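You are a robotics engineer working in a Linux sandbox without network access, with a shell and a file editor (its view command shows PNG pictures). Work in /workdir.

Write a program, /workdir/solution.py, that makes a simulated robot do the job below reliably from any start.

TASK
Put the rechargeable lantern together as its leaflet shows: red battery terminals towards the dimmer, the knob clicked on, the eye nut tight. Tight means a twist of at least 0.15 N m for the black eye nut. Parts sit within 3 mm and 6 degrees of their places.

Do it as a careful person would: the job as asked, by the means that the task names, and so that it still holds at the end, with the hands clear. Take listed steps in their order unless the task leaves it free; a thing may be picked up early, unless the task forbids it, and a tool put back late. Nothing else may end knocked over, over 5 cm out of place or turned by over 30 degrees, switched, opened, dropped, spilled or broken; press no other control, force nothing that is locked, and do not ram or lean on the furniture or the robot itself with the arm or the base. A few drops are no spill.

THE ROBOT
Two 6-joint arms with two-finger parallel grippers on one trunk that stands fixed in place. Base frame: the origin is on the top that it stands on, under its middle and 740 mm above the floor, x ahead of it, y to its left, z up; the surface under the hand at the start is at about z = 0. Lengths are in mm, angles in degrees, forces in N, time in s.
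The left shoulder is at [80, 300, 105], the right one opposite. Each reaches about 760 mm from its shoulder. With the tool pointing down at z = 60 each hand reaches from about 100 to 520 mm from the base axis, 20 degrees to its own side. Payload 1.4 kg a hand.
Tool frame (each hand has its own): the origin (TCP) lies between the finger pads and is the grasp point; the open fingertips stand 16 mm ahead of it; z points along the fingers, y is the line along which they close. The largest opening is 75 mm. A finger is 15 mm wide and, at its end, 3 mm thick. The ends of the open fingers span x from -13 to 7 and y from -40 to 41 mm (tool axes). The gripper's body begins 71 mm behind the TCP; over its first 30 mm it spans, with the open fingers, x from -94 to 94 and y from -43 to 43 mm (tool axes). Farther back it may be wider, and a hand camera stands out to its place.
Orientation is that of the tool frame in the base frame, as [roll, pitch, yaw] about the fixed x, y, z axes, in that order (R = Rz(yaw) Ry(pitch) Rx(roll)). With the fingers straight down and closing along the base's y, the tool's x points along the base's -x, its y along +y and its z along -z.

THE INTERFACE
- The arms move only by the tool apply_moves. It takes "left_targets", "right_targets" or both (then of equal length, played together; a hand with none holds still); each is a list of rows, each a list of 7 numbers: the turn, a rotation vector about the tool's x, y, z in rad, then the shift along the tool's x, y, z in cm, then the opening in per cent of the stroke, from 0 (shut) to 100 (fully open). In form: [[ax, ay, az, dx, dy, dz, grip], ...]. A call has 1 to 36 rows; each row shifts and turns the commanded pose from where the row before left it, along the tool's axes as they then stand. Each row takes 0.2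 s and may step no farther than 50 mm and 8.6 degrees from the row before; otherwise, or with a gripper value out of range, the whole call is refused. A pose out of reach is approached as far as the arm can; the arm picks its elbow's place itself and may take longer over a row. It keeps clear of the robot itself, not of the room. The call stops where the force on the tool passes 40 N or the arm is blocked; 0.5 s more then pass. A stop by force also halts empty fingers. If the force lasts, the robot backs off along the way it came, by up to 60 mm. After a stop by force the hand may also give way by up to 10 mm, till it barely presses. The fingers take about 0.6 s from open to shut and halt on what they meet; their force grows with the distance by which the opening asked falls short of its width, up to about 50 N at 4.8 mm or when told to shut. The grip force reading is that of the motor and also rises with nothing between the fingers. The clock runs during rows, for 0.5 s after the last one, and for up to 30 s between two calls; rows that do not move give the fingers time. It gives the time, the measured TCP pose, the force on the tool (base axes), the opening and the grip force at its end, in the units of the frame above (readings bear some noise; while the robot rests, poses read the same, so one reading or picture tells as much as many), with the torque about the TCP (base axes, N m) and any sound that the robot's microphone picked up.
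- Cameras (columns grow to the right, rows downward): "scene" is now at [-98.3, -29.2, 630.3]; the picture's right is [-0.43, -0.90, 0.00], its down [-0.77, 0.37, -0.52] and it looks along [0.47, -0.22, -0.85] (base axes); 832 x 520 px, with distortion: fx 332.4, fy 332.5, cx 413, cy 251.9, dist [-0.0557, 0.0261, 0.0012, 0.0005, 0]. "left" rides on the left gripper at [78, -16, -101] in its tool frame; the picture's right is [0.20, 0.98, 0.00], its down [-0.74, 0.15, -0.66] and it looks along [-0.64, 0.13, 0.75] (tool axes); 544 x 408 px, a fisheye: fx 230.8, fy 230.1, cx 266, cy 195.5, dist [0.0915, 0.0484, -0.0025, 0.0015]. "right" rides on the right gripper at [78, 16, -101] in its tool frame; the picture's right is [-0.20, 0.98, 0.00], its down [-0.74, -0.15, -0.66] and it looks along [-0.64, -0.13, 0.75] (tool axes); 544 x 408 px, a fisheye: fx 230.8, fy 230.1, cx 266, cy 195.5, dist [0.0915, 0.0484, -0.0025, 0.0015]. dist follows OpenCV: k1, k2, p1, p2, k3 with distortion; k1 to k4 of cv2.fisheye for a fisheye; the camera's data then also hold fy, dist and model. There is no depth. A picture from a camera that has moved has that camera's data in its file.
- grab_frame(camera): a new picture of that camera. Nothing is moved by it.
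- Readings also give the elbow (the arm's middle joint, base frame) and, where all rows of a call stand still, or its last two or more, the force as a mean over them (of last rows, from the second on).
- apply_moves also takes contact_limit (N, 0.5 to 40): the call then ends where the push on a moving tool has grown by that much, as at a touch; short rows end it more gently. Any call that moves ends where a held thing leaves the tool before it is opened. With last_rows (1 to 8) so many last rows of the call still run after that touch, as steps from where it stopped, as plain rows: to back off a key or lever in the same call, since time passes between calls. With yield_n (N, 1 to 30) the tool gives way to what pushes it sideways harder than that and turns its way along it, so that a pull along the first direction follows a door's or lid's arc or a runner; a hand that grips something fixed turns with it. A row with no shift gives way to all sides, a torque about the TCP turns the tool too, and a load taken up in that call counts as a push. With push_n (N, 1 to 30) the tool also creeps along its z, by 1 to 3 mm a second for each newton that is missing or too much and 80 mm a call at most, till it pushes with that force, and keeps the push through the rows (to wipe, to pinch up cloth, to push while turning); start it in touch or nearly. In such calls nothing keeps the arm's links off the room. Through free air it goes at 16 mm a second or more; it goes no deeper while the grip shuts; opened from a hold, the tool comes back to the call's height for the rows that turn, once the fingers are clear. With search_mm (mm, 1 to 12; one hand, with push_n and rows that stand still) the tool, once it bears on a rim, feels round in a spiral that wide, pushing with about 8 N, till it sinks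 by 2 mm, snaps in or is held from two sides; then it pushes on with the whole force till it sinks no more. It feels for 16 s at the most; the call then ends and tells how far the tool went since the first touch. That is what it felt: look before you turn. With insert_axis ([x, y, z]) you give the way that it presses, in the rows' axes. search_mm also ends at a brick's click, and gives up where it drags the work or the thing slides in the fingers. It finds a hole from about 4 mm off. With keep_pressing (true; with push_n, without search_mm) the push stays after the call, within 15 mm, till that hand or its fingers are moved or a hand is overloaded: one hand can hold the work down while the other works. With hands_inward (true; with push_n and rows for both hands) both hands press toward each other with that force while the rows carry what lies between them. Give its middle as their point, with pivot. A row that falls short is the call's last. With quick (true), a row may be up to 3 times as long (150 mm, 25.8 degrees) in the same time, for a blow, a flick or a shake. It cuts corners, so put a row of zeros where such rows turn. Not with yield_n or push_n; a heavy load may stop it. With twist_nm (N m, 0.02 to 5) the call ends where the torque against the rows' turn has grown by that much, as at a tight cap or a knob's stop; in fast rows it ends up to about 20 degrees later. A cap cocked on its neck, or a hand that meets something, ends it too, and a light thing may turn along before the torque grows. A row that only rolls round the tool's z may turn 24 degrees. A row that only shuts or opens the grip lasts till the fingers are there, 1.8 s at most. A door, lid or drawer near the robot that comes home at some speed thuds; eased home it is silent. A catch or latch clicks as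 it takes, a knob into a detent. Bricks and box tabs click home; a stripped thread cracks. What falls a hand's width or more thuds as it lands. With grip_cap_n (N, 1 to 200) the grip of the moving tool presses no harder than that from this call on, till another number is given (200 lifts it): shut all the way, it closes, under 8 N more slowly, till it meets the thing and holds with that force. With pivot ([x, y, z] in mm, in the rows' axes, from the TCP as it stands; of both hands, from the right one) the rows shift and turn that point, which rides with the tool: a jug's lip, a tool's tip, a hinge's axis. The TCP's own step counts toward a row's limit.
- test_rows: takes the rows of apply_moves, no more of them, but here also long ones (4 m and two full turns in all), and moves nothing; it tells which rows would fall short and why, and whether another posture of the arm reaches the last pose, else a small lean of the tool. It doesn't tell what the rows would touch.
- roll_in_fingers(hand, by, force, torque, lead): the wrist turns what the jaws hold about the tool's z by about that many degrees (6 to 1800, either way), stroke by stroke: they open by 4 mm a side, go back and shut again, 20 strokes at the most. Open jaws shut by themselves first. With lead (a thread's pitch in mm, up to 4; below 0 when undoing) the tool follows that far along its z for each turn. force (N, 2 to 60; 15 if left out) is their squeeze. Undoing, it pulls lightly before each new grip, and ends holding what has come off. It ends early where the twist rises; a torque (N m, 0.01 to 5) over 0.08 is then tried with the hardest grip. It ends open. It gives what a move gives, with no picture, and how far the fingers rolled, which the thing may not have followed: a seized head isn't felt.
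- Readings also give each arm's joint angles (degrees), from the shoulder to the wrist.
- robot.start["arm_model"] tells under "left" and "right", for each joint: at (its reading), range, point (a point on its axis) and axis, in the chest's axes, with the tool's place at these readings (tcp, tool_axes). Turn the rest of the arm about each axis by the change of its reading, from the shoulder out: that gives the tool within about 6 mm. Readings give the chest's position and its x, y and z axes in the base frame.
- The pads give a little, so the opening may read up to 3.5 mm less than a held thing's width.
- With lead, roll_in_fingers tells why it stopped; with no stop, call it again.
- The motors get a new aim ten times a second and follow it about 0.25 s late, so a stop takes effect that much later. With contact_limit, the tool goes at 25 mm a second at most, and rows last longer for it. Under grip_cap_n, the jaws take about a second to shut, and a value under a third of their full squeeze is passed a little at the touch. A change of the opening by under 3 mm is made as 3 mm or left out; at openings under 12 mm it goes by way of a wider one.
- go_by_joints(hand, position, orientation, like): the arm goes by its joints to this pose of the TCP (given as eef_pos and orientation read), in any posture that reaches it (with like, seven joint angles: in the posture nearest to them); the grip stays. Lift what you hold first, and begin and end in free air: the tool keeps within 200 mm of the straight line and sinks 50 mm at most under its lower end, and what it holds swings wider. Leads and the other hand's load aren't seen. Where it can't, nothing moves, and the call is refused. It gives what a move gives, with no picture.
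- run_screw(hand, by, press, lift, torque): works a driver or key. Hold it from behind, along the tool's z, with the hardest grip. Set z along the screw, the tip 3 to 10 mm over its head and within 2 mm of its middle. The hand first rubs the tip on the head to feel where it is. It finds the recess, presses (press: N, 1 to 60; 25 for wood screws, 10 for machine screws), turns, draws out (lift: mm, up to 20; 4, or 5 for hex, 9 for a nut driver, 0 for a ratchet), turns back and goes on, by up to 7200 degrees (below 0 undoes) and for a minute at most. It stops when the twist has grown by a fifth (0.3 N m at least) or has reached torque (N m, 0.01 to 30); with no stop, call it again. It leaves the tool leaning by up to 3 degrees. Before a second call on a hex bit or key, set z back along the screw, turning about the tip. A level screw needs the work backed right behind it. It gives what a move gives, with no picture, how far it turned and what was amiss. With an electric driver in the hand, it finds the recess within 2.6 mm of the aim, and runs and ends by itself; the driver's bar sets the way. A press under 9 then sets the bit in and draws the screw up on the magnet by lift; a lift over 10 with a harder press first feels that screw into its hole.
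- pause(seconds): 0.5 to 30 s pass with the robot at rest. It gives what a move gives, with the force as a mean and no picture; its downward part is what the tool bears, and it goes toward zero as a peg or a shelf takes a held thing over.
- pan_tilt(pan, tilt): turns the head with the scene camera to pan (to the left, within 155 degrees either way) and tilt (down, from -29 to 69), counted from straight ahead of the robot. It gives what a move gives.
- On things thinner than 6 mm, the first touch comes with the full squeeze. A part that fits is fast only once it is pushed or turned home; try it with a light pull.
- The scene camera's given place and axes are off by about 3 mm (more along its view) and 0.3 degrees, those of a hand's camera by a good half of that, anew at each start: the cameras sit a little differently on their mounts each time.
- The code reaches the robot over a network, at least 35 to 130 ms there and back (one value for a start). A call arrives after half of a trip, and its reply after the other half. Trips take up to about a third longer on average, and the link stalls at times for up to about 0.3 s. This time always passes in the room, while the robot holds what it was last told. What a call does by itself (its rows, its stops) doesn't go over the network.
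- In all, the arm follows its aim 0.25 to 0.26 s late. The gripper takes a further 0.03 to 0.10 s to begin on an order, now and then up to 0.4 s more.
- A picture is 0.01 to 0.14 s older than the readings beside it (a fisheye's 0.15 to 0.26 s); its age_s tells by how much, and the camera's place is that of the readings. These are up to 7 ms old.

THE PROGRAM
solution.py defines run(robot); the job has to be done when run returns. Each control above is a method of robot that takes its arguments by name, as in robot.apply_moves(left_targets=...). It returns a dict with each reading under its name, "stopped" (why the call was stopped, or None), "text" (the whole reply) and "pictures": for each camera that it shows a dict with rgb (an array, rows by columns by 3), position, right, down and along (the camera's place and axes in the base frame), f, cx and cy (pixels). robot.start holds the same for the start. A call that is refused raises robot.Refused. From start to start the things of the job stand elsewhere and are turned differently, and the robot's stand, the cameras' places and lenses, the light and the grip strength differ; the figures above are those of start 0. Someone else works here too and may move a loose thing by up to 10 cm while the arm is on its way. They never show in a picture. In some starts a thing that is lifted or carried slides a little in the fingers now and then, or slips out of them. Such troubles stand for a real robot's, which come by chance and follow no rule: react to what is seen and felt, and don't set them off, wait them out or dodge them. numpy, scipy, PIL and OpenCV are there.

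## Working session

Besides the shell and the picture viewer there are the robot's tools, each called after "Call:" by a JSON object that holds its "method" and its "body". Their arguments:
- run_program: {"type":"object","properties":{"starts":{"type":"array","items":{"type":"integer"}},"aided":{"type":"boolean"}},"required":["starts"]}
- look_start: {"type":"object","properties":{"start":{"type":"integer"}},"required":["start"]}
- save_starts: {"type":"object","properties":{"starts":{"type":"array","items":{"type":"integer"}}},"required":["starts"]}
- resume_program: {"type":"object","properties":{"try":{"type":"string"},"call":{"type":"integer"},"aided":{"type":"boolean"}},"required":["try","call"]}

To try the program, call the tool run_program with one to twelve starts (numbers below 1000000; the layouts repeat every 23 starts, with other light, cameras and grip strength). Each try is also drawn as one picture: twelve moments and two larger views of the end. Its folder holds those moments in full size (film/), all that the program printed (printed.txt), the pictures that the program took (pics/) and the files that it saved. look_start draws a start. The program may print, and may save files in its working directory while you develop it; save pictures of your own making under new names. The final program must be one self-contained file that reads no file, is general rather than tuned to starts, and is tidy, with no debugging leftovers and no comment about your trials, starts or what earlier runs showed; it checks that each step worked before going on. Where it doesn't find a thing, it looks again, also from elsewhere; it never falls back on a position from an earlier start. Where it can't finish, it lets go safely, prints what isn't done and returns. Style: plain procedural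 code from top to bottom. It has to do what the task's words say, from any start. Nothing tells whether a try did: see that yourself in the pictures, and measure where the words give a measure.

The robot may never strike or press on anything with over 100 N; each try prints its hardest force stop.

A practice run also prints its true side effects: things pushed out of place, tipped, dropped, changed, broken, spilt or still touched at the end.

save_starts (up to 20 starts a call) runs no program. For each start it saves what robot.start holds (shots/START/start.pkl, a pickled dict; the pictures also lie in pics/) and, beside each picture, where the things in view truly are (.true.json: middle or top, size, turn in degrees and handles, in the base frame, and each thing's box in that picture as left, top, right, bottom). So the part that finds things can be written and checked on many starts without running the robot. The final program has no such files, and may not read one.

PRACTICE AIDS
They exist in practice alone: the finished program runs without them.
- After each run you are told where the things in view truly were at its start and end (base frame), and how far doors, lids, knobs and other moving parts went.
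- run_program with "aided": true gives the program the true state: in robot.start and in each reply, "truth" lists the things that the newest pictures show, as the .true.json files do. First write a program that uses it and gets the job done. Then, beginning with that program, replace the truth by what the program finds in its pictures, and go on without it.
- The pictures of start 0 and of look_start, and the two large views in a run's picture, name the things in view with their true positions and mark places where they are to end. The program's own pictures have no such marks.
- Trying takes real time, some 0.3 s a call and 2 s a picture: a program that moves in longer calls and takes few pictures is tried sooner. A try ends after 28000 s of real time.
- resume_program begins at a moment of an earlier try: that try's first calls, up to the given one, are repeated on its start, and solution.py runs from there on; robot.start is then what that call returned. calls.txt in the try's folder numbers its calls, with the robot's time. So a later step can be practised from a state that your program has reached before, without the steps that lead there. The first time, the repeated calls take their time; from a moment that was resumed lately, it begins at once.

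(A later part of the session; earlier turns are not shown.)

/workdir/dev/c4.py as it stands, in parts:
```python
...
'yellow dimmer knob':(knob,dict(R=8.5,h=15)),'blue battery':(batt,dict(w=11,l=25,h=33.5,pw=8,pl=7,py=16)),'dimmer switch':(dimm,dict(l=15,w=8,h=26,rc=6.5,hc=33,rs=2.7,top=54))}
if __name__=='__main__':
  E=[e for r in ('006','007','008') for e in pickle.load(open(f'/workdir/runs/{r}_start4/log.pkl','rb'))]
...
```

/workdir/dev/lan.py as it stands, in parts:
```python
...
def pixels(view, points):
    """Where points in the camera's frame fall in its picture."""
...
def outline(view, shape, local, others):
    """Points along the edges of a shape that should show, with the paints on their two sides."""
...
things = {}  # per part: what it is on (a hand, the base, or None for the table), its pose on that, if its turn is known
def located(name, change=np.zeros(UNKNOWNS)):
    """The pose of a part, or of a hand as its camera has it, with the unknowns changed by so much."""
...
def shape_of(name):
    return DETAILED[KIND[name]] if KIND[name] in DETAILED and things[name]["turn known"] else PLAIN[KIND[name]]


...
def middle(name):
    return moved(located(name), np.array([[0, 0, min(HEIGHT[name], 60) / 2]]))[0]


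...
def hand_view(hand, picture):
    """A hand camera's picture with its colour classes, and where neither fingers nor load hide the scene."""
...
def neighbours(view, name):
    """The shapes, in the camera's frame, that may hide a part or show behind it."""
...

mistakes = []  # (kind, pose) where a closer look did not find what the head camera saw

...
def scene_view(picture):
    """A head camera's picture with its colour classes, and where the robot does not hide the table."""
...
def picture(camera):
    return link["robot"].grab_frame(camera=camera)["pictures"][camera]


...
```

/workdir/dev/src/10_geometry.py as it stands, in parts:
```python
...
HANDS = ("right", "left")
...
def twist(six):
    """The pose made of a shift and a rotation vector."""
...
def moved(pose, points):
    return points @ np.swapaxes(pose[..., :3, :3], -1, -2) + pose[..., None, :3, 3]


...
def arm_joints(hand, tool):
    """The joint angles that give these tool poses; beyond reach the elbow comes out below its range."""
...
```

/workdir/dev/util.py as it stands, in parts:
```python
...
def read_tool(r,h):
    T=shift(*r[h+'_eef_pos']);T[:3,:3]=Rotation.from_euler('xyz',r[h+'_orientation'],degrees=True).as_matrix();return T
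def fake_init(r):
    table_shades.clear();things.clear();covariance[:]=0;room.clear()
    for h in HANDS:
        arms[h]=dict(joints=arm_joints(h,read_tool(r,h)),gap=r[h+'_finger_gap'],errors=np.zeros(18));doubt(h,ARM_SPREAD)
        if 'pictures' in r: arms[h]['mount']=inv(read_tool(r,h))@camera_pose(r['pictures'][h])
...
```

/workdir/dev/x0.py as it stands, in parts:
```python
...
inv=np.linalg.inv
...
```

Call:
{"method": "run_program", "body": {"starts": [23], "aided": true}}

```text
start 23: the program ran to its end; ended at 338 s after 220 calls; force stops 0; side effects: wl dimmer is still touched; picture: runs/012_start23/film.png
truly, at the start (base frame, mm): lantern base middle [373.0, -157.0, 79.0], turned -28.0 degrees; blue battery middle [239.0, -416.0, 17.0], turned 130.0 degrees; blue battery middle [242.0, -190.0, 17.0], turned 73.0 degrees; dimmer switch middle [138.0, -110.0, 27.0], turned -20.0 degrees; lantern deck middle [219.0, 10.0, 18.0], turned -71.0 degrees; reflector ring middle [162.0, -208.0, 7.0], turned 53.0 degrees; lamp column middle [266.0, -491.0, 32.0], turned -122.0 degrees; clear globe middle [618.0, -413.0, 42.0], turned 112.0 degrees; lantern hood middle [370.0, -398.0, 14.0], turned -164.0 degrees; yellow dimmer knob middle [383.0, 6.0, 8.0], turned 29.0 degrees; black eye nut middle [472.0, -308.0, 15.0], turned -68.0 degrees; lantern leaflet middle [571.0, -26.0, 133.0], turned -59.0 degrees
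truly, at the end (base frame, mm): lantern base middle [373.0, -157.0, 79.0], turned -28.0 degrees; blue battery middle [351.0, -143.0, 22.0], turned -28.0 degrees; blue battery middle [397.0, -167.0, 22.0], turned -28.0 degrees; dimmer switch middle [355.0, -190.0, 42.0], turned -34.0 degrees; lantern deck middle [219.0, 10.0, 18.0], turned -71.0 degrees; reflector ring middle [162.0, -208.0, 7.0], turned 53.0 degrees; lamp column middle [266.0, -491.0, 32.0], turned -122.0 degrees; clear globe middle [618.0, -413.0, 42.0], turned 112.0 degrees; lantern hood middle [370.0, -398.0, 14.0], turned -164.0 degrees; yellow dimmer knob middle [383.0, 6.0, 8.0], turned 29.0 degrees; black eye nut middle [472.0, -308.0, 15.0], turned -68.0 degrees; lantern leaflet middle [571.0, -26.0, 133.0], turned -59.0 degrees; clamp disc middle [-118.0, 642.0, 5.0], turned -59.0 degrees; scrap tray middle [-202.0, 520.0, 12.0], turned -59.0 degrees; burnt transformer middle [-180.0, 732.0, 14.0], turned -39.0 degrees; new transformer middle [-292.0, 660.0, 14.0], turned 11.0 degrees
EXC Trouble('the dimmer does not go into its seat')
placed 2 cpu 14 real 332
```

```bash
cd /workdir; cut -c1-210 runs/012_start23/log.txt | head -230
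```

```text
[   6] survey((base,first battery,second battery,dimmer,deck,knob),(scene,scene,scene,scene)) t=2
[   6]  park(right,-120,5) t=5
[   7]   travel(right,[-120, 5, 60, 80, 90, 0]) -> None miss [-0.16  0.41 -0.23  0.12 -0.25 -0.21]
[   7]  park(left,-120,5) t=5
[   9]   travel(left,[-120, 5, 60, 80, 90, 0]) -> None miss [-0.1   0.01  0.76 -0.17 -0.31 -0.16]
[  15] -> () 
[  15] examine(right,base) t=8
[  17]  travel(right,[-2, 10, 107, 63, 65, 88]) -> None miss [ 0.16 -0.3   0.53 -0.45  0.29  0.05]
[  17]  look(right,base) t=8
[  18]   sight(right,base) -> True m0.86 q0.91 s2 q0.88 s2 <375.6,-155.2,0.0,-29>
[  18]   sight(right,first battery) -> True m0.63 q0.80 s2 <243.8,-185.8,-0.0,72>
[  18]   sight(right,reflector) -> True m0.87 q0.84 s1 <161.8,-203.9,-0.0,-0>
[  18]   sight(right,dimmer) -> True m0.66 q0.75 s1 <138.7,-105.6,-0.0,160>
[  18]  -> True 
[  19]  travel(right,[25, 12, 73, 83, 89, -5]) -> None miss [ 0.31  0.06  0.04 -0.08  0.11  0.34]
[  19]  look(right,base) t=8
[  20]   sight(right,base) -> True m0.82 q0.73 s1 <372.3,-155.4,0.0,-28>
[  20]   sight(right,deck) -> True m0.91 q0.94 s0 <221.5,11.3,-0.0,-0>
[  20]   sight(right,hood) -> True m1.00 q0.83 s1 <370.5,-396.4,-0.0,0>
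[  20]   sight(right,nut) -> True m0.86 q0.81 s0 <472.8,-306.3,-0.0,-0>
[  20]  -> True 
[  21]  travel(right,[51, 4, 115, 57, 115, -100]) -> None miss [-0.37  0.08 -0.08  0.25 -0.5   0.04]
[  21]  look(right,base) t=8
[  22]   sight(right,base) -> True m0.91 q0.81 s3 <373.9,-156.0,0.0,-28>
[  22]   sight(right,knob) -> True m0.90 q0.82 s1 <385.0,7.6,-0.0,-0>
[  22]  -> True 
[  24]  travel(right,[0, -35, 145, 24, 55, -30]) -> None miss [ 0.24 -0.   -0.23  0.26  0.32 -0.08]
[  24]  look(right,base) t=8
[  25]   sight(right,base) -> False m0.68 q0.44 s2 <374.5,-156.2,0.0,-28>
[  25]   sight(right,base){'far': True} -> False m0.65 q0.42 s2 <374.5,-156.2,0.0,-28>
[  25]   sight(right,deck) -> True m0.97 q0.89 s4 q0.83 s2 <218.1,11.9,0.0,-68>
[  25]   sight(right,nut) -> True m0.84 q0.84 s1 <473.4,-307.1,-0.0,-0>
[  25]  -> False 
[  26]  travel(right,[-11, 16, 99, 80, 36, -108]) -> None miss [-0.36  0.11 -0.31  0.23  0.34 -0.3 ]
[  26]  look(right,base) t=9
[  27]   sight(right,base) -> False m0.70 q0.39 s2 <374.1,-156.8,0.0,-28>
[  27]   sight(right,base){'far': True} -> False m0.70 q0.41 s1 <374.1,-156.8,0.0,-28>
[  27]   sight(right,first battery) -> True m0.76 q0.86 s4 <241.8,-190.2,-0.0,73>
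[  27]   sight(right,dimmer) -> True m0.60 q0.57 s2 <137.1,-110.2,0.0,160>
[  27]  -> False 
[  29]  travel(right,[64, -35, 137, 47, 137, 50]) -> None miss [ 0.17 -0.87  0.65 -0.37 -0.5   0.21]
[  29]  look(right,base) t=9
[  30]   sight(right,base) -> True m0.73 q0.53 s1 <373.2,-157.1,0.0,-28>
[  30]   sight(right,first battery) -> True m0.55 q0.89 s1 <241.6,-190.2,-0.0,73>
[  30]   sight(right,knob) -> True m0.84 q0.85 s2 <382.2,7.0,-0.0,-0>
[  30]  -> True 
[  31]  travel(right,[44, 21, 88, 82, 129, 107]) -> None miss [-0.23  0.16 -0.08  0.12  0.34 -0.1 ]
[  31]  look(right,base) t=9
[  32]   sight(right,base) -> True m0.83 q0.52 s4 <372.7,-157.6,0.0,-28>
[  32]   sight(right,first battery) -> True m0.65 q0.73 s7 <240.8,-191.0,-0.1,73>
[  32]  -> True 
[  32] -> True errors [ 0.57  0.2  -0.23  0.11  1.31 -2.9 ] [ 0.04 -0.52 -0.4   0.23 -0.06 -0.04]
[  32] install(first battery) t=9
[  32]  park(left) t=9
[  33]   travel(left,[-100, -15, 80, 80, 90, 0]) -> None miss [ 0.37  0.24 -1.21  0.28  0.69  0.54]
[  33]  examine(right,first battery) t=9
[  34]   travel(right,[17, -9, 119, 70, 90, 62]) -> None miss [ 0.21  0.74 -0.16 -0.06  0.34  0.02]
[  34]   look(right,first battery) t=9
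[  35]    sight(right,first battery) -> True m0.71 q0.86 s1 <240.9,-191.0,-0.1,73>
[  35]    sight(right,base) -> True m0.76 q0.58 s3 <372.3,-157.9,0.1,-28>
[  35]    sight(right,reflector) -> True m0.97 q0.91 s1 <161.0,-210.1,-0.0,-0>
[  35]   -> True 
[  35]  -> True errors [ 0.56  0.19 -0.2   0.09  1.32 -2.88] [ 0.04 -0.48 -0.51  0.22 -0.07 -0.04]
[  35]  plan_part(first battery,10) t=9
[  35]  -> (right,(3,14,18),None) tilt 10
[  35]  park(left) t=10
[  35]  pick(right,first battery,(3,14,18)) t=10
[  36]   set_gap(right,63) -> None gap 63.0 force 0.0
[  37]   travel(right,[42, 3, 111, 74, 95, -31]) -> None miss [-0.02 -0.22  0.14  0.14 -0.64  0.07]
[  37]   look(right,first battery) t=10
[  38]    sight(right,first battery) -> True m0.75 q0.90 s6 <240.4,-191.5,-0.1,73>
[  38]    sight(right,reflector) -> True m0.94 q0.90 s2 <160.7,-210.4,-0.0,-0>
[  38]    sight(right,dimmer) -> True m0.66 q0.85 s2 <135.7,-111.9,0.0,160>
[  38]    sight(right,nut) -> True m0.82 q0.81 s1 <472.3,-307.9,-0.0,0>
[  38]   -> True 
[  39]   settle(right,<241.7,-187.7,62.2,-107>,1.5) -> None err [ 0.56 -0.67  0.05] [-0.07 -0.37  0.21]
[  39]   look(right,first battery) t=10
[  40]    sight(right,first battery) -> True m0.78 q0.87 s12 <240.6,-191.4,-0.1,73>
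[  40]    sight(right,reflector) -> True m0.91 q0.88 s2 <160.8,-210.5,0.0,-0>
[  40]    sight(right,dimmer) -> True m0.72 q0.87 s4 <135.9,-112.3,-0.0,160>
[  40]    sight(right,nut) -> True m0.88 q0.85 s4 <472.5,-308.3,-0.0,-0>
[  40]   -> True 
[  42]   settle(right,<241.7,-187.8,37.2,-107>,0.7) -> None err [-0.09 -0.01 -0.45] [-0.04  0.02 -0.02]
[  43]   refine(right,first battery,6) -> True  q0.90 s2 <240.7,-191.3,-0.0,73>
[  44]   set_gap(right,0){'grip_cap_n': 35} -> None gap 49.6 force 33.4
[  45]   check_hold(right,first battery) t=10
[  46]    refine(right,first battery,5) -> True  q0.87 s1 d[-0.27  0.25  0.74  0.32  0.15  0.21] [-1.5   1.15 38.15]
[  46]   -> True 
[  46]  -> True 
[  46]  seat(right,first battery) t=10
[  46]   approach_seat(right,first battery) t=10
[  47]    travel(right,[14, 35, 70, 82, 84, 41]) -> None miss [-0.05  0.1   0.37  0.17  0.44 -0.01]
[  47]    check_hold(right,first battery) t=10
[  48]     refine(right,first battery,5) -> True  q0.66 s0 d[-0.02 -0.02 -0.17  0.03 -0.17  0.1 ] [-1.51  1.13 38.32]
[  48]    -> True 
[  48]    look(right,base) t=10
[  49]     sight(right,base) -> True m0.91 q0.85 s2 <372.2,-157.8,0.1,-28>
[  49]     sight(right,hood) -> True m0.99 q0.71 s2 <371.3,-399.4,0.0,0>
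[  49]     sight(right,second battery) -> True m0.63 q0.70 s1 <241.1,-415.9,-0.0,131>
[  49]    -> True 
[  49]   -> 0 
[  56]   settle(right,<400.2,-169.0,54.3,152>,0.6,[-2, 0, 37]) -> None err [ 1.18 -0.55 -0.1 ] [-0.09 -0.03  0.19]
[  57]   refine(right,first battery) -> True  q0.62 s1 d[ 0.14 -0.04 -0.12 -0.06 -0.09 -0.1 ] [-1.66  1.1  38.42]
[  57]   refine(right,base) -> True  q0.66 s3 <372.2,-157.7,0.1,-27>
[  64]   settle(right,<400.3,-169.0,53.5,152>,0.3,[-2, 0, 37]) -> None err [ 1.27 -0.01  0.24] [-0.29 -0.33 -0.04]
[  65]   sink(right,<400.3,-169.0,40.5,152>,13) -> True err [-0.85  0.66 13.75] [ 0.09  0.09 -0.05]
[  65]   feel_in(right,first battery,<400.3,-169.0,40.5,152>,10,False) t=11
[  67]    sink(right,<400.3,-169.0,40.5,152>,5) -> False err [ 0.21 -0.04  7.25] [0.08 0.09 0.05]
[  69]    sink(right,<400.1,-168.5,40.5,152>,5) -> True err [-0.12 -0.26  7.06] [0.15 0.2  0.15]
[  69]   -> <400.1,-168.5,40.5,152> 
[  70]   sink(right,<400.1,-168.5,40.5,152>,-2.5) -> False err [0.55 0.45 2.26] [ 0.19  0.2  -0.05]
[  70]  -> (<400.1,-168.5,40.5,152>,0) 
[  70]  release(right,first battery,base,<26.0,3.0,3.0,0>,45) t=11
[  72]   set_gap(right,56.1) -> None gap 56.4 force 0.0
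[  73]  look(right,base) t=11
[  74]   sight(right,base) -> True m0.84 q0.80 s0 <372.1,-157.3,0.1,-27>
[  74]   sight(right,hood) -> True m0.97 q0.74 s0 <371.2,-399.5,0.0,0>
[  74]   refine(right,first battery) -> True  q0.68 s0 [26.03  2.96  3.05] tilt [-0.14  0.04]
[  74]  -> True 
[  74] install(second battery) t=11
[  74]  park(left) t=11
[  74]  examine(right,second battery) t=11
[  75]   travel(right,[-32, 0, 111, 69, 90, -2]) -> None miss [-0.13  0.48 -1.14  0.67 -0.27  0.  ]
[  75]   look(right,second battery) t=11
[  76]    sight(right,second battery) -> True m0.65 q0.88 s11 <239.6,-418.9,-0.0,131>
[  76]    sight(right,nut) -> True m0.92 q0.76 s3 <471.5,-308.7,-0.0,-0>
[  76]   -> True 
[  76]  -> True errors [ 0.72  0.13  0.1  -0.11  1.47 -2.86] [-0.71 -0.47 -1.65  0.2  -0.03 -0.04]
[  76]  plan_part(second battery,10) t=11
[  76]  -> (right,(1,13,27),None) tilt 5
[  76]  park(left) t=11
[  76]  pick(right,second battery,(1,13,27)) t=11
[  77]   set_gap(right,35) -> None gap 35.6 force 0.2
[  78]   travel(right,[-53, -13, 126, 68, 85, 87]) -> None miss [ 0.01 -0.33 -0.59  0.35  0.29 -0.43]
[  78]   look(right,second battery) t=12
[  79]    sight(right,second battery) -> True m0.79 q0.87 s8 <239.8,-419.5,-0.0,131>
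[  79]    sight(right,reflector) -> True m0.92 q0.73 s0 <159.7,-211.5,0.0,0>
[  79]    sight(right,column) -> True m0.60 q0.58 s3 <267.4,-494.5,0.0,-0>
[  79]   -> True 
[  81]   settle(right,<230.3,-427.7,58.2,41>,1.5) -> None err [-0.89  0.23 -0.52] [0.13 0.19 0.31]
[  81]   look(right,second battery) t=12
[  82]    sight(right,second battery) -> True m0.82 q0.89 s2 <240.0,-419.4,-0.0,131>
[  82]    sight(right,column) -> False m0.56 q0.48 s1 <267.4,-494.7,0.0,-0>
[  82]   -> True 
[  85]   settle(right,<230.2,-427.8,33.2,41>,0.7) -> None err [-0.31  0.22 -0.26] [-0.25 -0.09  0.05]
[  86]   refine(right,second battery,6) -> True  q0.82 s4 <239.9,-419.3,-0.0,131>
[  87]   set_gap(right,0){'grip_cap_n': 35} -> None gap 21.6 force 33.0
[  88]   check_hold(right,second battery) t=12
[  89]    refine(right,second battery,5) -> True  q0.76 s1 d[-0.69  0.23  0.71  0.19  0.4   0.05] [10.36  1.51 34.14]
[  89]   -> True 
[  89]  -> True 
[  89]  seat(right,second battery) t=12
[  89]   approach_seat(right,second battery) t=12
[  91]    travel(right,[34, 28, 81, 76, 93, -28]) -> None miss [-0.14 -0.03 -0.14 -0.33 -0.22 -0.19]
[  91]    check_hold(right,second battery) t=12
[  92]     refine(right,second battery,5) -> True  q0.78 s0 d[ 0.06 -0.12  0.24  0.04  0.13 -0.1 ] [10.5   1.45 33.91]
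[  92]    -> True 
[  92]    look(right,base) t=12
[  93]     sight(right,base) -> True m0.63 q0.61 s2 <370.7,-157.9,0.1,-27>
[  93]     sight(right,deck) -> True m0.97 q0.96 s3 <214.9,7.8,-0.0,-69>
[  93]     refine(right,first battery) -> True  q0.69 s1 [26.16  3.22  3.18] tilt [-0.21 -0.11]
[  93]    -> True 
[  93]   -> 0 
[  95]   settle(right,<354.9,-131.8,48.2,-117>,0.6,[10, 1, 32]) -> None err [ 0.22 -0.08 -0.22] [0.03 0.09 0.13]
[  96]   refine(right,second battery) -> True  q0.84 s0 d[-0.03 -0.08 -0.02 -0.07  0.12  0.01] [10.57  1.48 33.94]
[  96]   refine(right,base) -> True  q0.62 s2 <370.3,-157.7,0.1,-27>
[  96]   refine(right,first battery) -> True  q0.60 s1 [26.22  3.34  3.14] tilt [-0.28 -0.16]
[ 103]   settle(right,<354.7,-131.8,47.3,-117>,0.3,[10, 1, 32]) -> None err [ 0.55 -0.55 -0.38] [-0.02 -0.1   0.13]
[ 104]   sink(right,<354.7,-131.8,34.3,-117>,13) -> True err [-0.24  0.06 14.15] [ 0.2  -0.09 -0.07]
[ 104]   feel_in(right,second battery,<354.7,-131.8,34.3,-117>,10,False) t=12
[ 105]    sink(right,<354.7,-131.8,34.3,-117>,5) -> False err [ 0.73  0.34 10.13] [ 0.09 -0.09  0.03]
[ 107]    sink(right,<354.5,-131.3,34.3,-117>,5) -> False err [0.19 0.46 7.91] [-0.23 -0.01  0.23]
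[ 109]    sink(right,<354.4,-132.5,34.3,-117>,5) -> True err [-0.31  1.27  5.53] [-0.11 -0.1   0.04]
[ 109]   -> <354.4,-132.5,34.3,-117> 
[ 110]   sink(right,<354.4,-132.5,34.3,-117>,-2.5) -> False err [0.58 0.24 1.45] [-0.01 -0.19  0.14]
[ 110]  -> (<354.4,-132.5,34.3,-117>,0) 
[ 110]  release(right,second battery,base,<-26.0,3.0,3.0,0>,45) t=12
[ 112]   set_gap(right,28.1) -> None gap 28.6 force 0.1
[ 113]  look(right,base) t=12
[ 114]   sight(right,base) -> True m0.71 q0.65 s1 <370.0,-157.6,0.1,-27>
[ 114]   sight(right,deck) -> True m0.98 q0.96 s0 <214.8,7.6,-0.0,-69>
[ 114]   sight(right,nut) -> True m0.81 q0.87 s6 <470.8,-308.5,-0.0,-0>
[ 114]   refine(right,first battery) -> True  q0.75 s2 [26.41  3.4   3.14] tilt [-0.48 -0.18]
[ 114]   refine(right,second battery) -> True  q0.95 s0 [-26.     3.     2.69] tilt [ 0.09 -0.09]
[ 114]  -> True 
[ 114] install(dimmer) t=13
[ 114]  park(left) t=13
[ 114]  examine(right,dimmer) t=13
[ 115]   travel(right,[66, -3, 103, 80, 90, 6]) -> None miss [-0.07 -0.65  0.05 -0.09  0.47 -0.15]
[ 115]   look(right,dimmer) t=13
[ 116]    sight(right,dimmer) -> True m0.50 q0.83 s3 <134.3,-113.2,-0.0,160>
[ 116]    sight(right,deck) -> True m0.83 q0.94 s2 <214.5,7.1,-0.0,-69>
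[ 116]    sight(right,base) -> True m0.64 q0.54 s0 <370.3,-158.7,0.1,-27>
[ 116]    sight(right,reflector) -> True m0.96 q0.95 s2 <159.4,-211.5,0.0,0>
[ 116]    refine(right,second battery) -> True  q0.61 s0 [-25.97   2.98   2.73] tilt [-0.01 -0.05]
[ 116]   -> True 
[ 116]  -> True errors [ 0.79  0.11  0.21 -0.09  1.45 -2.9 ] [-0.67 -0.94 -1.84  0.21 -0.06 -0.03]
[ 116]  plan_part(dimmer,10) t=13
[ 116]  -> (right,(2,15,35),None) tilt 15
[ 116]  park(left) t=13
[ 116]  pick(right,dimmer,(2,15,35)) t=13
[ 117]   set_gap(right,26.8) -> None gap 25.6 force 0.1
[ 118]   travel(right,[43, -12, 125, 71, 76, 72]) -> None miss [-0.08 -0.4   0.01  0.04 -0.09 -0.07]
[ 118]   look(right,dimmer) t=13
[ 119]    sight(right,dimmer) -> True m0.51 q0.56 s1 <134.6,-113.4,0.0,160>
[ 119]    sight(right,deck) -> True m0.99 q0.95 s3 <214.5,7.0,-0.0,-69>
[ 119]    sight(right,knob) -> True m0.89 q0.82 s3 <378.6,4.8,-0.0,-0>
[ 119]   -> True 
[ 121]   settle(right,<138.7,-115.8,67.2,150>,1.5) -> None err [ 0.16 -0.33 -0.63] [0.07 0.17 0.02]
[ 121]   look(right,dimmer) t=13
[ 122]    sight(right,dimmer) -> True m0.55 q0.65 s2 <134.8,-113.6,0.0,160>
[ 122]    sight(right,deck) -> True m0.99 q0.93 s2 <214.6,7.2,-0.0,-70>
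[ 122]    sight(right,knob) -> True m0.88 q0.84 s2 <378.4,4.8,-0.0,-0>
[ 122]   -> True 
[ 124]   settle(right,<138.8,-116.0,42.2,150>,0.7) -> None err [0.02 0.41 0.43] [-0.11  0.19 -0.04]
[ 125]   refine(right,dimmer,6) -> True  q0.48 s1 <134.9,-113.8,0.0,161>
[ 126]   set_gap(right,0){'grip_cap_n': 35} -> None gap 12.6 force 31.8
[ 127]   check_hold(right,dimmer) t=13
[ 128]    refine(right,dimmer,5) -> False  q0.23 s8 d[-1.47 -1.85  0.47  0.41 -0.44 -0.31] [-6.91  1.08 45.45]
[ 128]    refine(right,dimmer,14) -> True  q0.54 s16 d[ -1.29  -2.22   4.17  -3.59  -0.78 -11.21] [-6.69  3.48 41.19]
[ 128]   -> True 
[ 128]  -> True 
[ 128]  seat(right,dimmer) t=14
[ 128]   approach_seat(right,dimmer) t=14
[ 129]    travel(right,[12, 29, 80, 84, 84, 38]) -> None miss [ 0.04  0.16 -0.22 -0.15  0.05  0.24]
[ 129]    check_hold(right,dimmer) t=14
[ 130]     refine(right,dimmer,5) -> True  q0.75 s4 d[-0.82  1.66 -2.34  2.15  1.16 -2.  ] [-8.04  1.95 43.37]
[ 130]    -> True 
[ 130]    look(right,base) t=14
[ 131]     sight(right,base) -> True m0.69 q0.74 s3 <370.5,-158.7,0.1,-27>
```

View /workdir/runs/012_start23/film.png

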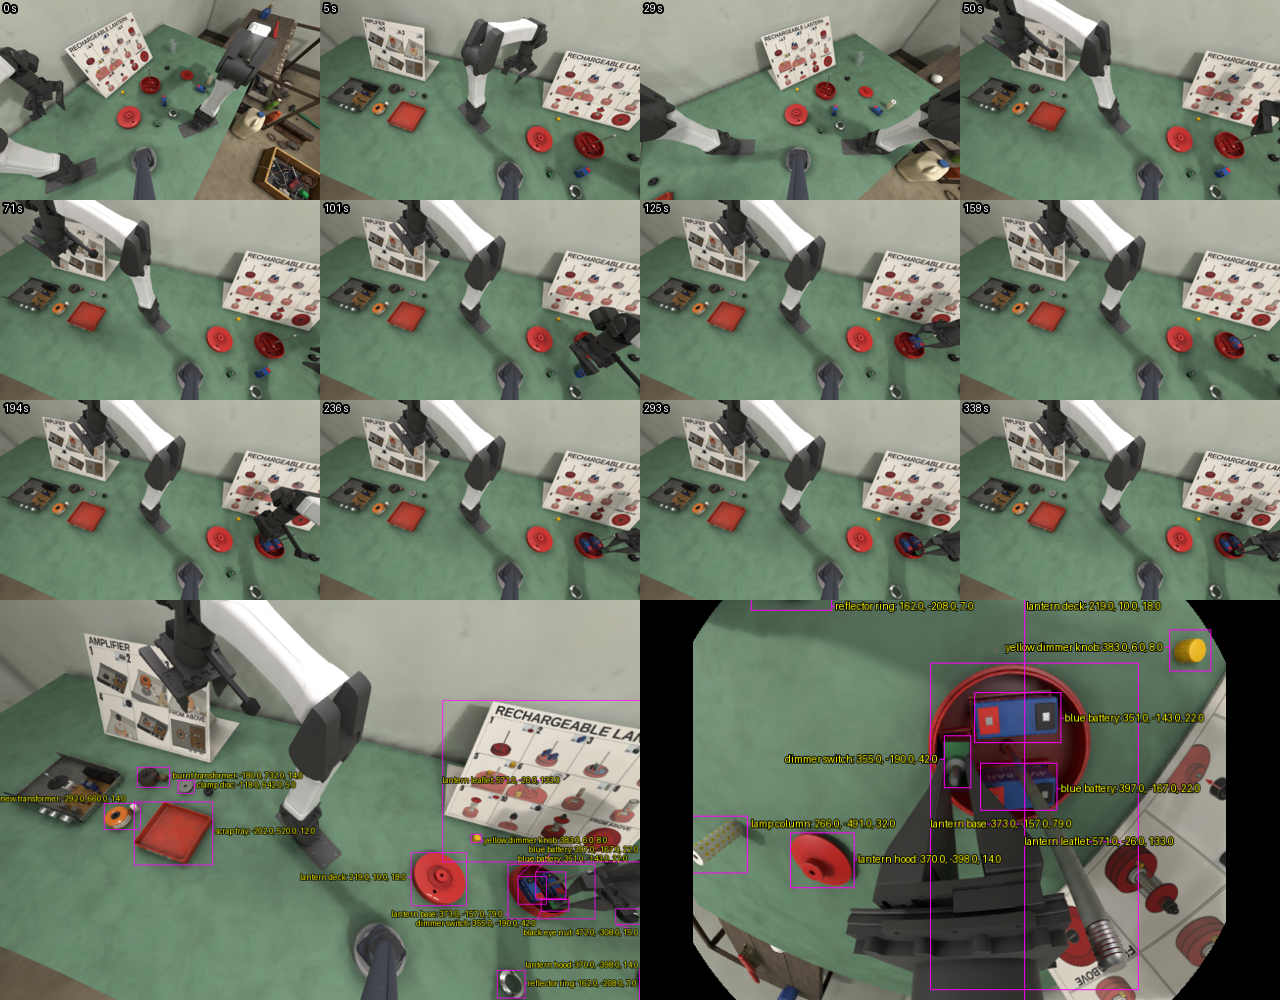

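```bash
cd /workdir; cut -c1-210 runs/012_start23/log.txt | sed -n 231,262p; cat dev/mont.py; cat > dev/ov.py <<'E'
from util import *
import sys,copy,os
STATE=('arms','things','room','table_shades','mistakes','covariance')
def restore(s):
    s=copy.deepcopy(s)
    for k in s:
        g=getattr(L,k)
        if isinstance(g,dict): g.clear(); g.update(s[k])
        else: g[:]=s[k]
_c={}
def rdir(run):
    return run if '/' in str(run) else sorted(glob.glob(f'/workdir/runs/{int(run):03d}_*'))[0]
def load(run):
    d=rdir(run)
    if d not in _c: _c[d]=pickle.load(open(d+'/dev.pkl','rb'))
    return _c[d]
def grabs(run): return [c for c in load(run)['calls'] if c[1]=='grab_frame']
def pic(run,n):
    g=grabs(run); k=[c[0] for c in g].index(n); c=g[k]; cam=c[2]['camera']
    fs=sorted(f for f in glob.glob(rdir(run)+'/pics/*.png') if not os.path.basename(f).startswith('000'))
    f=fs[k]; assert cam in f,(f,cam,len(fs),len(g))
    return cam,{**c[3]['pic'],'rgb':cv2.imread(f)[...,::-1].copy()},c[3]['state']
def view_at(run,n):
    cam,p,s=pic(run,n); restore(s)
    return scene_view(p) if cam=='scene' else hand_view(cam,p)
def edges(im,view,name,k,col=(255,255,0),local=None):
    local=inv(view['pose'])@located(name) if local is None else local
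    try: pts=outline(view,shape_of(name),local,neighbours(view,name))[0]
    except Exception as e: return
    for u,v in (pixels(view,moved(local,pts))+.5)*k: cv2.circle(im,(int(u),int(v)),0 if k<3 else 1,col,-1)
def overlay(view,names=None,k=2,centre=None,size=None,gain=1):
    im=cv2.resize(np.uint8((view['rgb']*float(gain)).clip(0,255)),None,fx=k,fy=k,interpolation=cv2.INTER_CUBIC)
    for n in (things if names is None else names):
        c=moved(inv(view['pose']),middle(n)[None])[0]
        if c[2]>0: edges(im,view,n,k,(0,255,255) if things[n]['on'] in HANDS else (255,255,0))
    if centre is not None:
        u,v=pixels(view,moved(inv(view['pose']),middle(centre)[None]))[0]*k
        im=cv2.getRectSubPix(im,(size*k,size*k),(float(int(u)),float(int(v))))
    return im
def save(ims,cols,f='/workdir/tmp/o.png',labels=None):
    h=max(i.shape[0] for i in ims); w=max(i.shape[1] for i in ims); rows=-(-len(ims)//cols)
    M=np.zeros((h*rows,w*cols,3),np.uint8)
    for j,i in enumerate(ims):
        y,x=j//cols*h,j%cols*w; M[y:y+i.shape[0],x:x+i.shape[1]]=i
        if labels: cv2.putText(M,str(labels[j]),(x+3,y+14),0,.5,(255,255,255),1)
    cv2.imwrite(f,M[...,::-1])
if __name__=='__main__':
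    # ov.py run centre|- size k n...
    run,centre,size,k=sys.argv[1],sys.argv[2].replace('_',' '),int(sys.argv[3]),int(sys.argv[4]); ns=[int(x) for x in sys.argv[5:]]
    gain=float(os.environ.get('GAIN',1))
    ims=[overlay(view_at(run,n),[] if os.environ.get('RAW') else None,k,None if centre=='-' else centre,size,gain) for n in ns]
    save(ims,max(1,min(len(ims),1500//ims[0].shape[1])),labels=ns)
E
ls runs/012_start23/pics | head; cd dev; GAIN=1.5 python3 ov.py 12 dimmer 120 4 116 122 125 128 130 131
```

```text
[ 131]     sight(right,hood) -> True m0.99 q0.76 s1 <370.1,-400.9,0.0,0>
[ 131]     refine(right,first battery) -> True  q0.65 s2 [26.35  3.34  3.09] tilt [-0.49 -0.2 ]
[ 131]     refine(right,second battery) -> True  q0.96 s1 [-26.     2.78   3.03] tilt [-0.01 -0.1 ]
[ 131]    -> True 
[ 131]   -> 180 
[ 132]   settle(right,<355.6,-193.2,59.8,156>,0.6,[-9, 1, 42]) -> None err [-0.51  0.11  0.27] [ 0.23 -0.22 -0.02]
[ 133]   refine(right,dimmer) -> True  q0.55 s1 d[-0.03  0.22  0.46  0.12  0.21 -0.66] [-7.94  1.72 42.92]
[ 133]   refine(right,base) -> True  q0.57 s3 <370.6,-158.6,0.1,-27>
[ 133]   refine(right,first battery) -> True  q0.68 s1 [26.36  3.33  2.92] tilt [-0.48 -0.2 ]
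[ 133]   refine(right,second battery) -> True  q0.88 s1 [-26.02   2.72   3.02] tilt [ 0.1  -0.13]
[ 140]   settle(right,<355.8,-193.1,58.4,156>,0.3,[-9, 1, 42]) -> None err [-0.13  0.28  0.31] [ 0.05 -0.1  -0.  ]
[ 141]   sink(right,<355.8,-193.1,45.4,156>,13) -> True err [ 0.95 -0.41 12.51] [ 0.14  0.21 -0.01]
[ 141]   feel_in(right,dimmer,<355.8,-193.1,45.4,156>,10,False) t=14
[ 142]    sink(right,<355.8,-193.1,45.4,156>,5) -> False err [0.8  0.99 8.79] [-0.23 -0.01 -0.1 ]
[ 144]    sink(right,<356.0,-193.7,45.4,156>,5) -> False err [0.71 0.29 9.31] [-0.19 -0.01 -0.19]
[ 146]    sink(right,<356.1,-192.4,45.4,156>,5) -> False err [1.1  0.36 9.22] [-0.02 -0.1  -0.09]
[ 148]    sink(right,<354.9,-193.5,45.4,156>,5) -> False err [ 0.63 -0.24  9.92] [-0.27  0.    0.1 ]
[ 150]    sink(right,<356.8,-193.5,45.4,156>,5) -> False err [1.09 0.41 9.53] [-0.24 -0.1   0.01]
[ 152]    sink(right,<355.2,-192.1,45.4,156>,5) -> False err [ 1.05 -0.52  9.75] [-0.22 -0.4   0.02]
[ 154]    sink(right,<355.5,-194.5,45.4,156>,5) -> False err [1.01 0.15 9.77] [-0.01  0.02 -0.09]
[ 156]    sink(right,<357.0,-192.3,45.4,156>,5) -> False err [ 1.   -0.88  9.27] [-0.04  0.02  0.  ]
[ 158]    sink(right,<354.2,-192.9,45.4,156>,5) -> False err [-1.11 -0.01 10.26] [0.08 0.64 0.17]
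[ 160]    sink(right,<356.8,-194.4,45.4,156>,5) -> False err [0.29 0.69 9.39] [0.04 0.04 0.1 ]
[ 162]    sink(right,<355.9,-191.4,45.4,156>,5) -> False err [ 0.56 -0.82  9.59] [0.04 0.14 0.1 ]
[ 164]    sink(right,<354.5,-194.4,45.4,156>,5) -> False err [-1.51  0.86 10.08] [-0.08  0.54  0.08]
[ 166]    sink(right,<357.7,-193.0,45.4,156>,5) -> False err [ 0.59 -0.87  9.42] [0.02 0.05 0.2 ]
[ 168]    sink(right,<354.3,-191.9,45.4,156>,5) -> False err [ 1.1  -0.29  9.71] [-0.03  0.14  0.01]
[ 170]    sink(right,<356.1,-195.2,45.4,156>,5) -> False err [0.29 0.02 9.72] [-0.22  0.14  0.01]
[ 172]    sink(right,<357.0,-191.4,45.4,156>,5) -> False err [-0.18 -0.76  9.44] [0.05 0.15 0.1 ]
[ 174]    sink(right,<353.6,-193.6,45.4,156>,5) -> False err [-0.72  0.01 10.26] [0.24 0.37 0.09]
[ 176]    sink(right,<357.8,-194.3,45.4,156>,5) -> False err [-0.46  0.5   9.46] [ 0.17  0.37 -0.  ]
[ 178]    sink(right,<355.1,-190.9,45.4,156>,5) -> False err [ 0.3  -1.17  9.66] [-0.09 -0.14  0.31]
import sys; sys.path.insert(0,'/workdir/dev')
from x0 import *
import cv2
def montage(ims,cols,path):
    h=max(i.shape[0] for i in ims);w=max(i.shape[1] for i in ims);rows=(len(ims)+cols-1)//cols
    M=np.zeros((rows*h,cols*w,3),np.uint8)
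    for k,i in enumerate(ims): M[k//cols*h:k//cols*h+i.shape[0],k%cols*w:k%cols*w+i.shape[1]]=i
    cv2.imwrite(path,M[:,:,::-1])
def crop(p,uv,half,size,flip=True):
    s=size/(2*half);M=np.array([[s,0,size/2-s*uv[0]],[0,s,size/2-s*uv[1]]])
    im=cv2.warpAffine(p['rgb'],M,(size,size),flags=cv2.INTER_CUBIC)
    return im[::-1,::-1].copy() if flip else im
def label(im,t):
    im=np.ascontiguousarray(im);cv2.putText(im,t,(4,16),cv2.FONT_HERSHEY_SIMPLEX,.5,(255,255,0),1,cv2.LINE_AA);return im
def unproject(p,uv):
    uv=np.asarray(uv,float);x=(uv[...,0]-p['cx'])/p['f'];y=(uv[...,1]-p['cy'])/p['fy'];k=p['dist']
    if p['model']=='fisheye':
        r=np.hypot(x,y)+1e-9;t=r.copy()
        for _ in range(20): t2=t*t;t=t-(t*(1+t2*(k[0]+t2*(k[1]+t2*(k[2]+t2*k[3]))))-r)/(1+t2*(3*k[0]+t2*(5*k[1]+t2*(7*k[2]+9*t2*k[3]))))
        return np.stack([np.sin(t)*x/r,np.sin(t)*y/r,np.cos(t)],-1)
def campose(p): return pose(np.array([p['right'],p['down'],p['along']]).T,p['position'])
000_left.json
000_left.png
000_right.json
000_right.png
000_scene.json
000_scene.png
002_scene.json
002_scene.png
004_scene.json
004_scene.png
```

View /workdir/tmp/o.png

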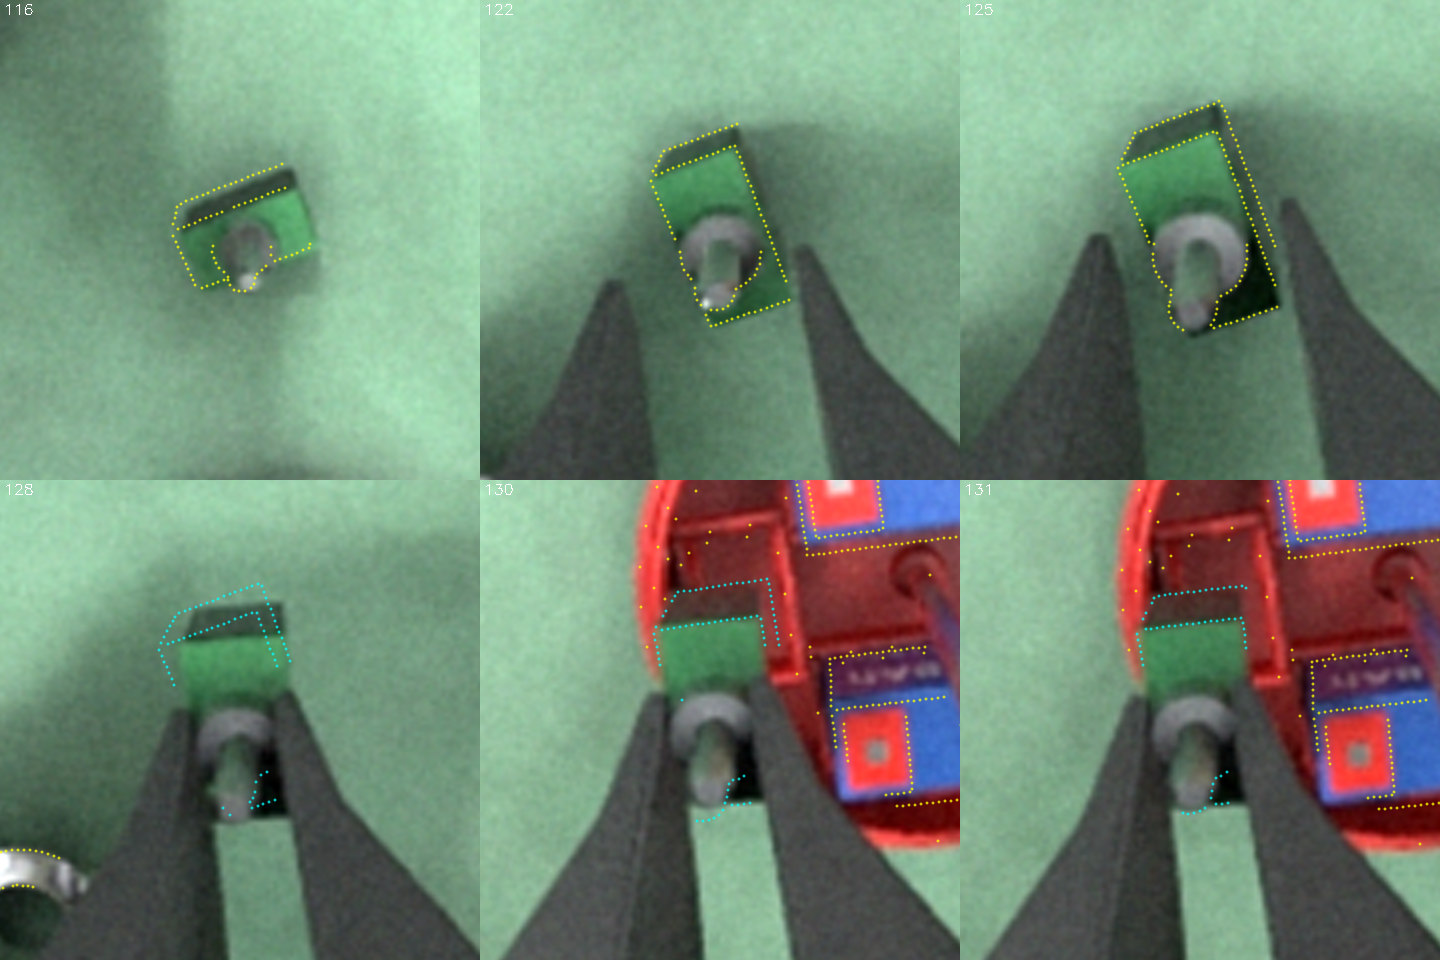

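```bash
cd /workdir/dev; cat > jl.py <<'E'
from ov import *
def joint_log(run,hand):
    d=load(run); cmd=read_tool(d['start'],hand); out=[]
    for n,k,kw,r in d['calls']:
        if k=='apply_moves' and hand+'_targets' in kw:
            cs=[]
            for row in kw[hand+'_targets']:
                cmd=cmd@twist(np.r_[np.array(row[3:6])*10,np.degrees(row[:3])]); cs.append(arm_joints(hand,cmd))
            out.append((n,np.array(cs),arm_joints(hand,read_tool(r,hand)),r))
            if r['stopped']: cmd=read_tool(r,hand)
    return out
if __name__=='__main__':
    o=joint_log(sys.argv[1],sys.argv[2]); a,b=int(sys.argv[3]),int(sys.argv[4])
    for p,(n,cs,q,r) in zip(o,o[1:]):
        if a<=n<=b: print(n,len(cs),'dc',cs[-1]-p[1][-1],'dq',q-p[2],'c-q',cs[-1]-q,r[sys.argv[2]+'_ft_force'])
E
python3 jl.py 12 right 47 70; python3 jl.py 12 right 94 110
```

```text
47 33 dc [-27.68  34.12 -40.97   8.87 -11.12  72.63] dq [-27.85  32.93 -41.7    9.01 -10.49  72.54] c-q [ 0.17  0.48 -0.09  0.59 -0.52  0.26] [-0.1, 0.5, -0.2]
50 6 dc [ 0.14  0.57  5.64 -7.22 -0.61  0.18] dq [ 0.15  0.71  5.44 -6.81 -0.4   0.33] c-q [ 0.16  0.34  0.11  0.18 -0.73  0.12] [0.5, -0.5, 0.5]
51 2 dc [ 0.   -1.43  0.15  1.14 -0.22 -0.42] dq [ 0.04 -0.15  0.19  0.46 -0.06 -0.13] c-q [ 0.13 -0.94  0.07  0.86 -0.9  -0.17] [5.0, -0.2, -0.8]
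52 2 dc [-0.39  0.   -1.   -0.87 -0.17 -0.  ] dq [-0.15  0.13 -0.26 -0.07 -0.35 -0.02] c-q [-0.12 -1.07 -0.67  0.06 -0.72 -0.16] [-1.3, -0.7, -2.4]
53 2 dc [ 0.42  0.01  1.06 -0.04  0.73  0.  ] dq [ 0.12 -0.19  0.58 -0.38  0.15 -0.08] c-q [ 0.18 -0.87 -0.19  0.4  -0.15 -0.07] [3.2, 1.0, 0.0]
54 2 dc [ 0.    1.32 -0.97  0.91  0.    0.31] dq [-0.01  0.08 -0.33  0.59 -0.08  0.05] c-q [ 0.19  0.37 -0.83  0.71 -0.07  0.19] [-4.0, -0.2, -2.2]
55 2 dc [ 0.   -0.    0.   -0.7   0.01  0.03] dq [ 0.03  0.19 -0.26 -0.42  0.07 -0.  ] c-q [ 0.15  0.18 -0.57  0.43 -0.13  0.23] [0.7, -0.7, -0.3]
56 2 dc [-0.33 -1.27  0.65  0.52  0.    0.04] dq [-0.19 -0.06  0.01  0.17 -0.01  0.09] c-q [ 0.01 -1.03  0.07  0.78 -0.12  0.18] [4.2, 0.7, -1.4]
58 2 dc [-0.02 -0.13  0.3  -0.41 -0.66 -0.58] dq [-0.02 -0.01  0.09  0.05 -0.3  -0.43] c-q [ 0.01 -1.15  0.27  0.31 -0.48  0.02] [3.7, 0.1, 0.5]
59 2 dc [ 0.3  -0.12  0.21 -0.09  0.68  0.45] dq [ 0.16 -0.37  0.78 -0.3   0.12  0.14] c-q [ 0.16 -0.9  -0.3   0.52  0.08  0.33] [4.2, 0.6, -0.8]
60 2 dc [-0.35  1.49 -1.12  0.51  0.12  0.04] dq [-0.1   0.14 -0.29  0.04  0.17  0.31] c-q [-0.1   0.45 -1.13  0.99  0.03  0.06] [-6.9, -1.6, -2.6]
61 2 dc [-0.    0.09 -0.24  0.14 -0.54 -0.5 ] dq [-0.03 -0.03 -0.38  0.21 -0.06 -0.1 ] c-q [-0.07  0.57 -0.98  0.91 -0.46 -0.33] [-4.5, -0.5, -1.8]
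62 2 dc [ 0.    0.12  0.8  -0.46  0.   -0.15] dq [ 0.09  0.22  0.17 -0.15 -0.04 -0.24] c-q [-0.16  0.47 -0.35  0.61 -0.42 -0.24] [2.3, -1.4, 1.1]
63 2 dc [-0.02 -1.43 -0.72  0.43  0.51  0.44] dq [-0.05 -0.06 -0.12  0.44  0.13  0.12] c-q [-0.13 -0.91 -0.95  0.6  -0.04  0.08] [2.2, 0.2, -1.5]
64 2 dc [-0.03 -0.03  0.69 -0.57 -0.52 -0.38] dq [-0.08 -0.19  0.15 -0.72 -0.06 -0.07] c-q [-0.08 -0.75 -0.41  0.75 -0.5  -0.23] [3.9, 0.6, -0.9]
65 2 dc [ 0.33  1.42 -0.66  0.58  0.    0.36] dq [ 0.17  0.1  -0.14  0.59 -0.01  0.1 ] c-q [ 0.07  0.57 -0.93  0.74 -0.48  0.03] [-4.7, -1.0, -2.0]
66 5 dc [-0.27  0.27  1.81 -1.85  0.   -0.33] dq [-0.12  0.37  0.81 -1.25  0.07 -0.01] c-q [-0.08  0.47  0.07  0.15 -0.56 -0.29] [0.2, 0.2, -0.4]
67 2 dc [-0.    0.    0.12 -0.16 -0.01 -0.  ] dq [-0.02  0.06 -0.02  0.03 -0.07 -0.03] c-q [-0.05  0.41  0.21 -0.05 -0.49 -0.26] [-0.3, -0.4, -0.2]
68 2 dc [ 0.34 -1.45 -1.35  1.31  0.    0.4 ] dq [ 0.19 -0.16 -0.06  0.41 -0.09  0.16] c-q [ 0.1  -0.88 -1.08  0.85 -0.4  -0.02] [-0.1, -0.3, -2.3]
69 3 dc [-0.29  1.47  1.38 -1.33  0.45 -0.33] dq [-0.14  0.19  0.1  -0.35  0.08 -0.03] c-q [-0.04  0.4   0.19 -0.12 -0.03 -0.31] [-0.8, -0.2, 0.2]
70 5 dc [ 0.28  0.26  0.95 -1.21  0.    0.01] dq [ 0.1   0.44  0.39 -0.81  0.01 -0.1 ] c-q [ 0.14  0.22  0.76 -0.52 -0.04 -0.2 ] [0.3, 0.6, -0.4]
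94 7 dc [ 0.41  0.94  6.41 -6.32  0.5   0.73] dq [ 0.13  0.63  5.59 -6.43  0.2   0.43] c-q [ 0.02  0.68 -0.03  0.27  0.7   0.37] [1.7, 1.3, 0.6]
95 2 dc [ 0.    0.28  0.3   0.67  0.28 -0.49] dq [-0.01  0.42  0.23  0.16  0.38  0.01] c-q [ 0.03  0.53  0.04  0.77  0.6  -0.13] [0.1, 0.1, -0.4]
97 2 dc [ 0.08 -1.35  0.53 -0.91 -0.    0.  ] dq [ 0.15 -0.09  0.15 -0.2   0.05 -0.05] c-q [-0.04 -0.73  0.42  0.06  0.55 -0.07] [1.0, 1.4, -0.6]
98 2 dc [-0.32 -0.16  0.35 -0.16 -0.56 -0.  ] dq [-0.19  0.06  0.36 -0.07 -0.05 -0.08] c-q [-0.16 -0.94  0.4  -0.03  0.03  0.01] [3.4, 2.2, -0.7]
99 2 dc [ 0.37 -0.21  0.   -0.1  -0.03  0.44] dq [ 0.23 -0.01 -0.    0.02 -0.01  0.13] c-q [-0.02 -1.14  0.41 -0.14  0.02  0.32] [2.6, 1.1, -0.6]
100 2 dc [-0.33 -0.2   0.02 -0.12  0.    0.  ] dq [-0.2  -0.35  0.39 -0.39  0.05  0.09] c-q [-0.15 -0.98  0.04  0.13 -0.03  0.23] [3.0, 2.3, -1.1]
101 2 dc [ 0.35  1.49 -0.89  0.85 -0.02 -0.47] dq [ 0.12  0.11 -0.1   0.24 -0.08 -0.17] c-q [ 0.08  0.39 -0.75  0.74  0.04 -0.07] [-4.3, -3.4, -1.7]
102 2 dc [ 0.    0.   -0.24  0.    0.    0.46] dq [ 0.04  0.13 -0.21  0.18  0.03  0.14] c-q [ 0.04  0.27 -0.78  0.56  0.    0.25] [-5.3, -3.9, -2.6]
103 2 dc [-0.28 -1.36 -0.05 -0.62 -0.   -0.44] dq [-0.2  -0.12  0.04 -0.32 -0.07 -0.11] c-q [-0.04 -0.97 -0.86  0.26  0.07 -0.08] [0.0, 0.5, -1.6]
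104 2 dc [ 0.38  0.   -0.08  0.69  0.58  0.37] dq [ 0.24 -0.24  0.01  0.14  0.18  0.04] c-q [ 0.09 -0.73 -0.95  0.81  0.47  0.26] [-2.5, -3.2, -2.5]
105 5 dc [-0.27  1.73  1.86 -1.96 -0.54 -0.  ] dq [-0.1   0.46  0.23 -0.65 -0.09  0.  ] c-q [-0.08  0.54  0.67 -0.5   0.02  0.25] [0.4, -0.7, 1.2]
106 2 dc [ 0.35 -1.66 -1.85  1.9  -0.03  0.08] dq [ 0.14 -0.1  -0.4   1.03  0.03  0.06] c-q [ 0.12 -1.03 -0.78  0.37 -0.03  0.27] [-1.2, -1.0, -2.7]
107 5 dc [-0.28  1.76  1.97 -2.11 -0.   -0.  ] dq [-0.13  0.39  0.5  -1.2  -0.27  0.16] c-q [-0.03  0.35  0.69 -0.55  0.24  0.11] [-0.1, 0.0, 0.6]
108 2 dc [-0.14 -1.82 -0.56  1.55  0.57 -0.49] dq [-0.1  -0.15  0.19  0.05  0.06 -0.2 ] c-q [-0.07 -1.33 -0.06  0.95  0.75 -0.19] [2.9, 1.7, -1.7]
109 3 dc [ 0.28  0.28  0.83 -1.66 -0.   -0.  ] dq [ 0.15 -0.03  0.62 -0.82  0.    0.04] c-q [ 0.06 -1.01  0.15  0.11  0.75 -0.23] [3.3, 2.3, -0.9]
110 5 dc [-0.26  1.79  1.1  -1.53 -0.03  0.02] dq [-0.19  0.14  0.71 -0.99  0.05 -0.09] c-q [-0.01  0.64  0.54 -0.43  0.67 -0.11] [1.1, 0.4, 1.3]
```

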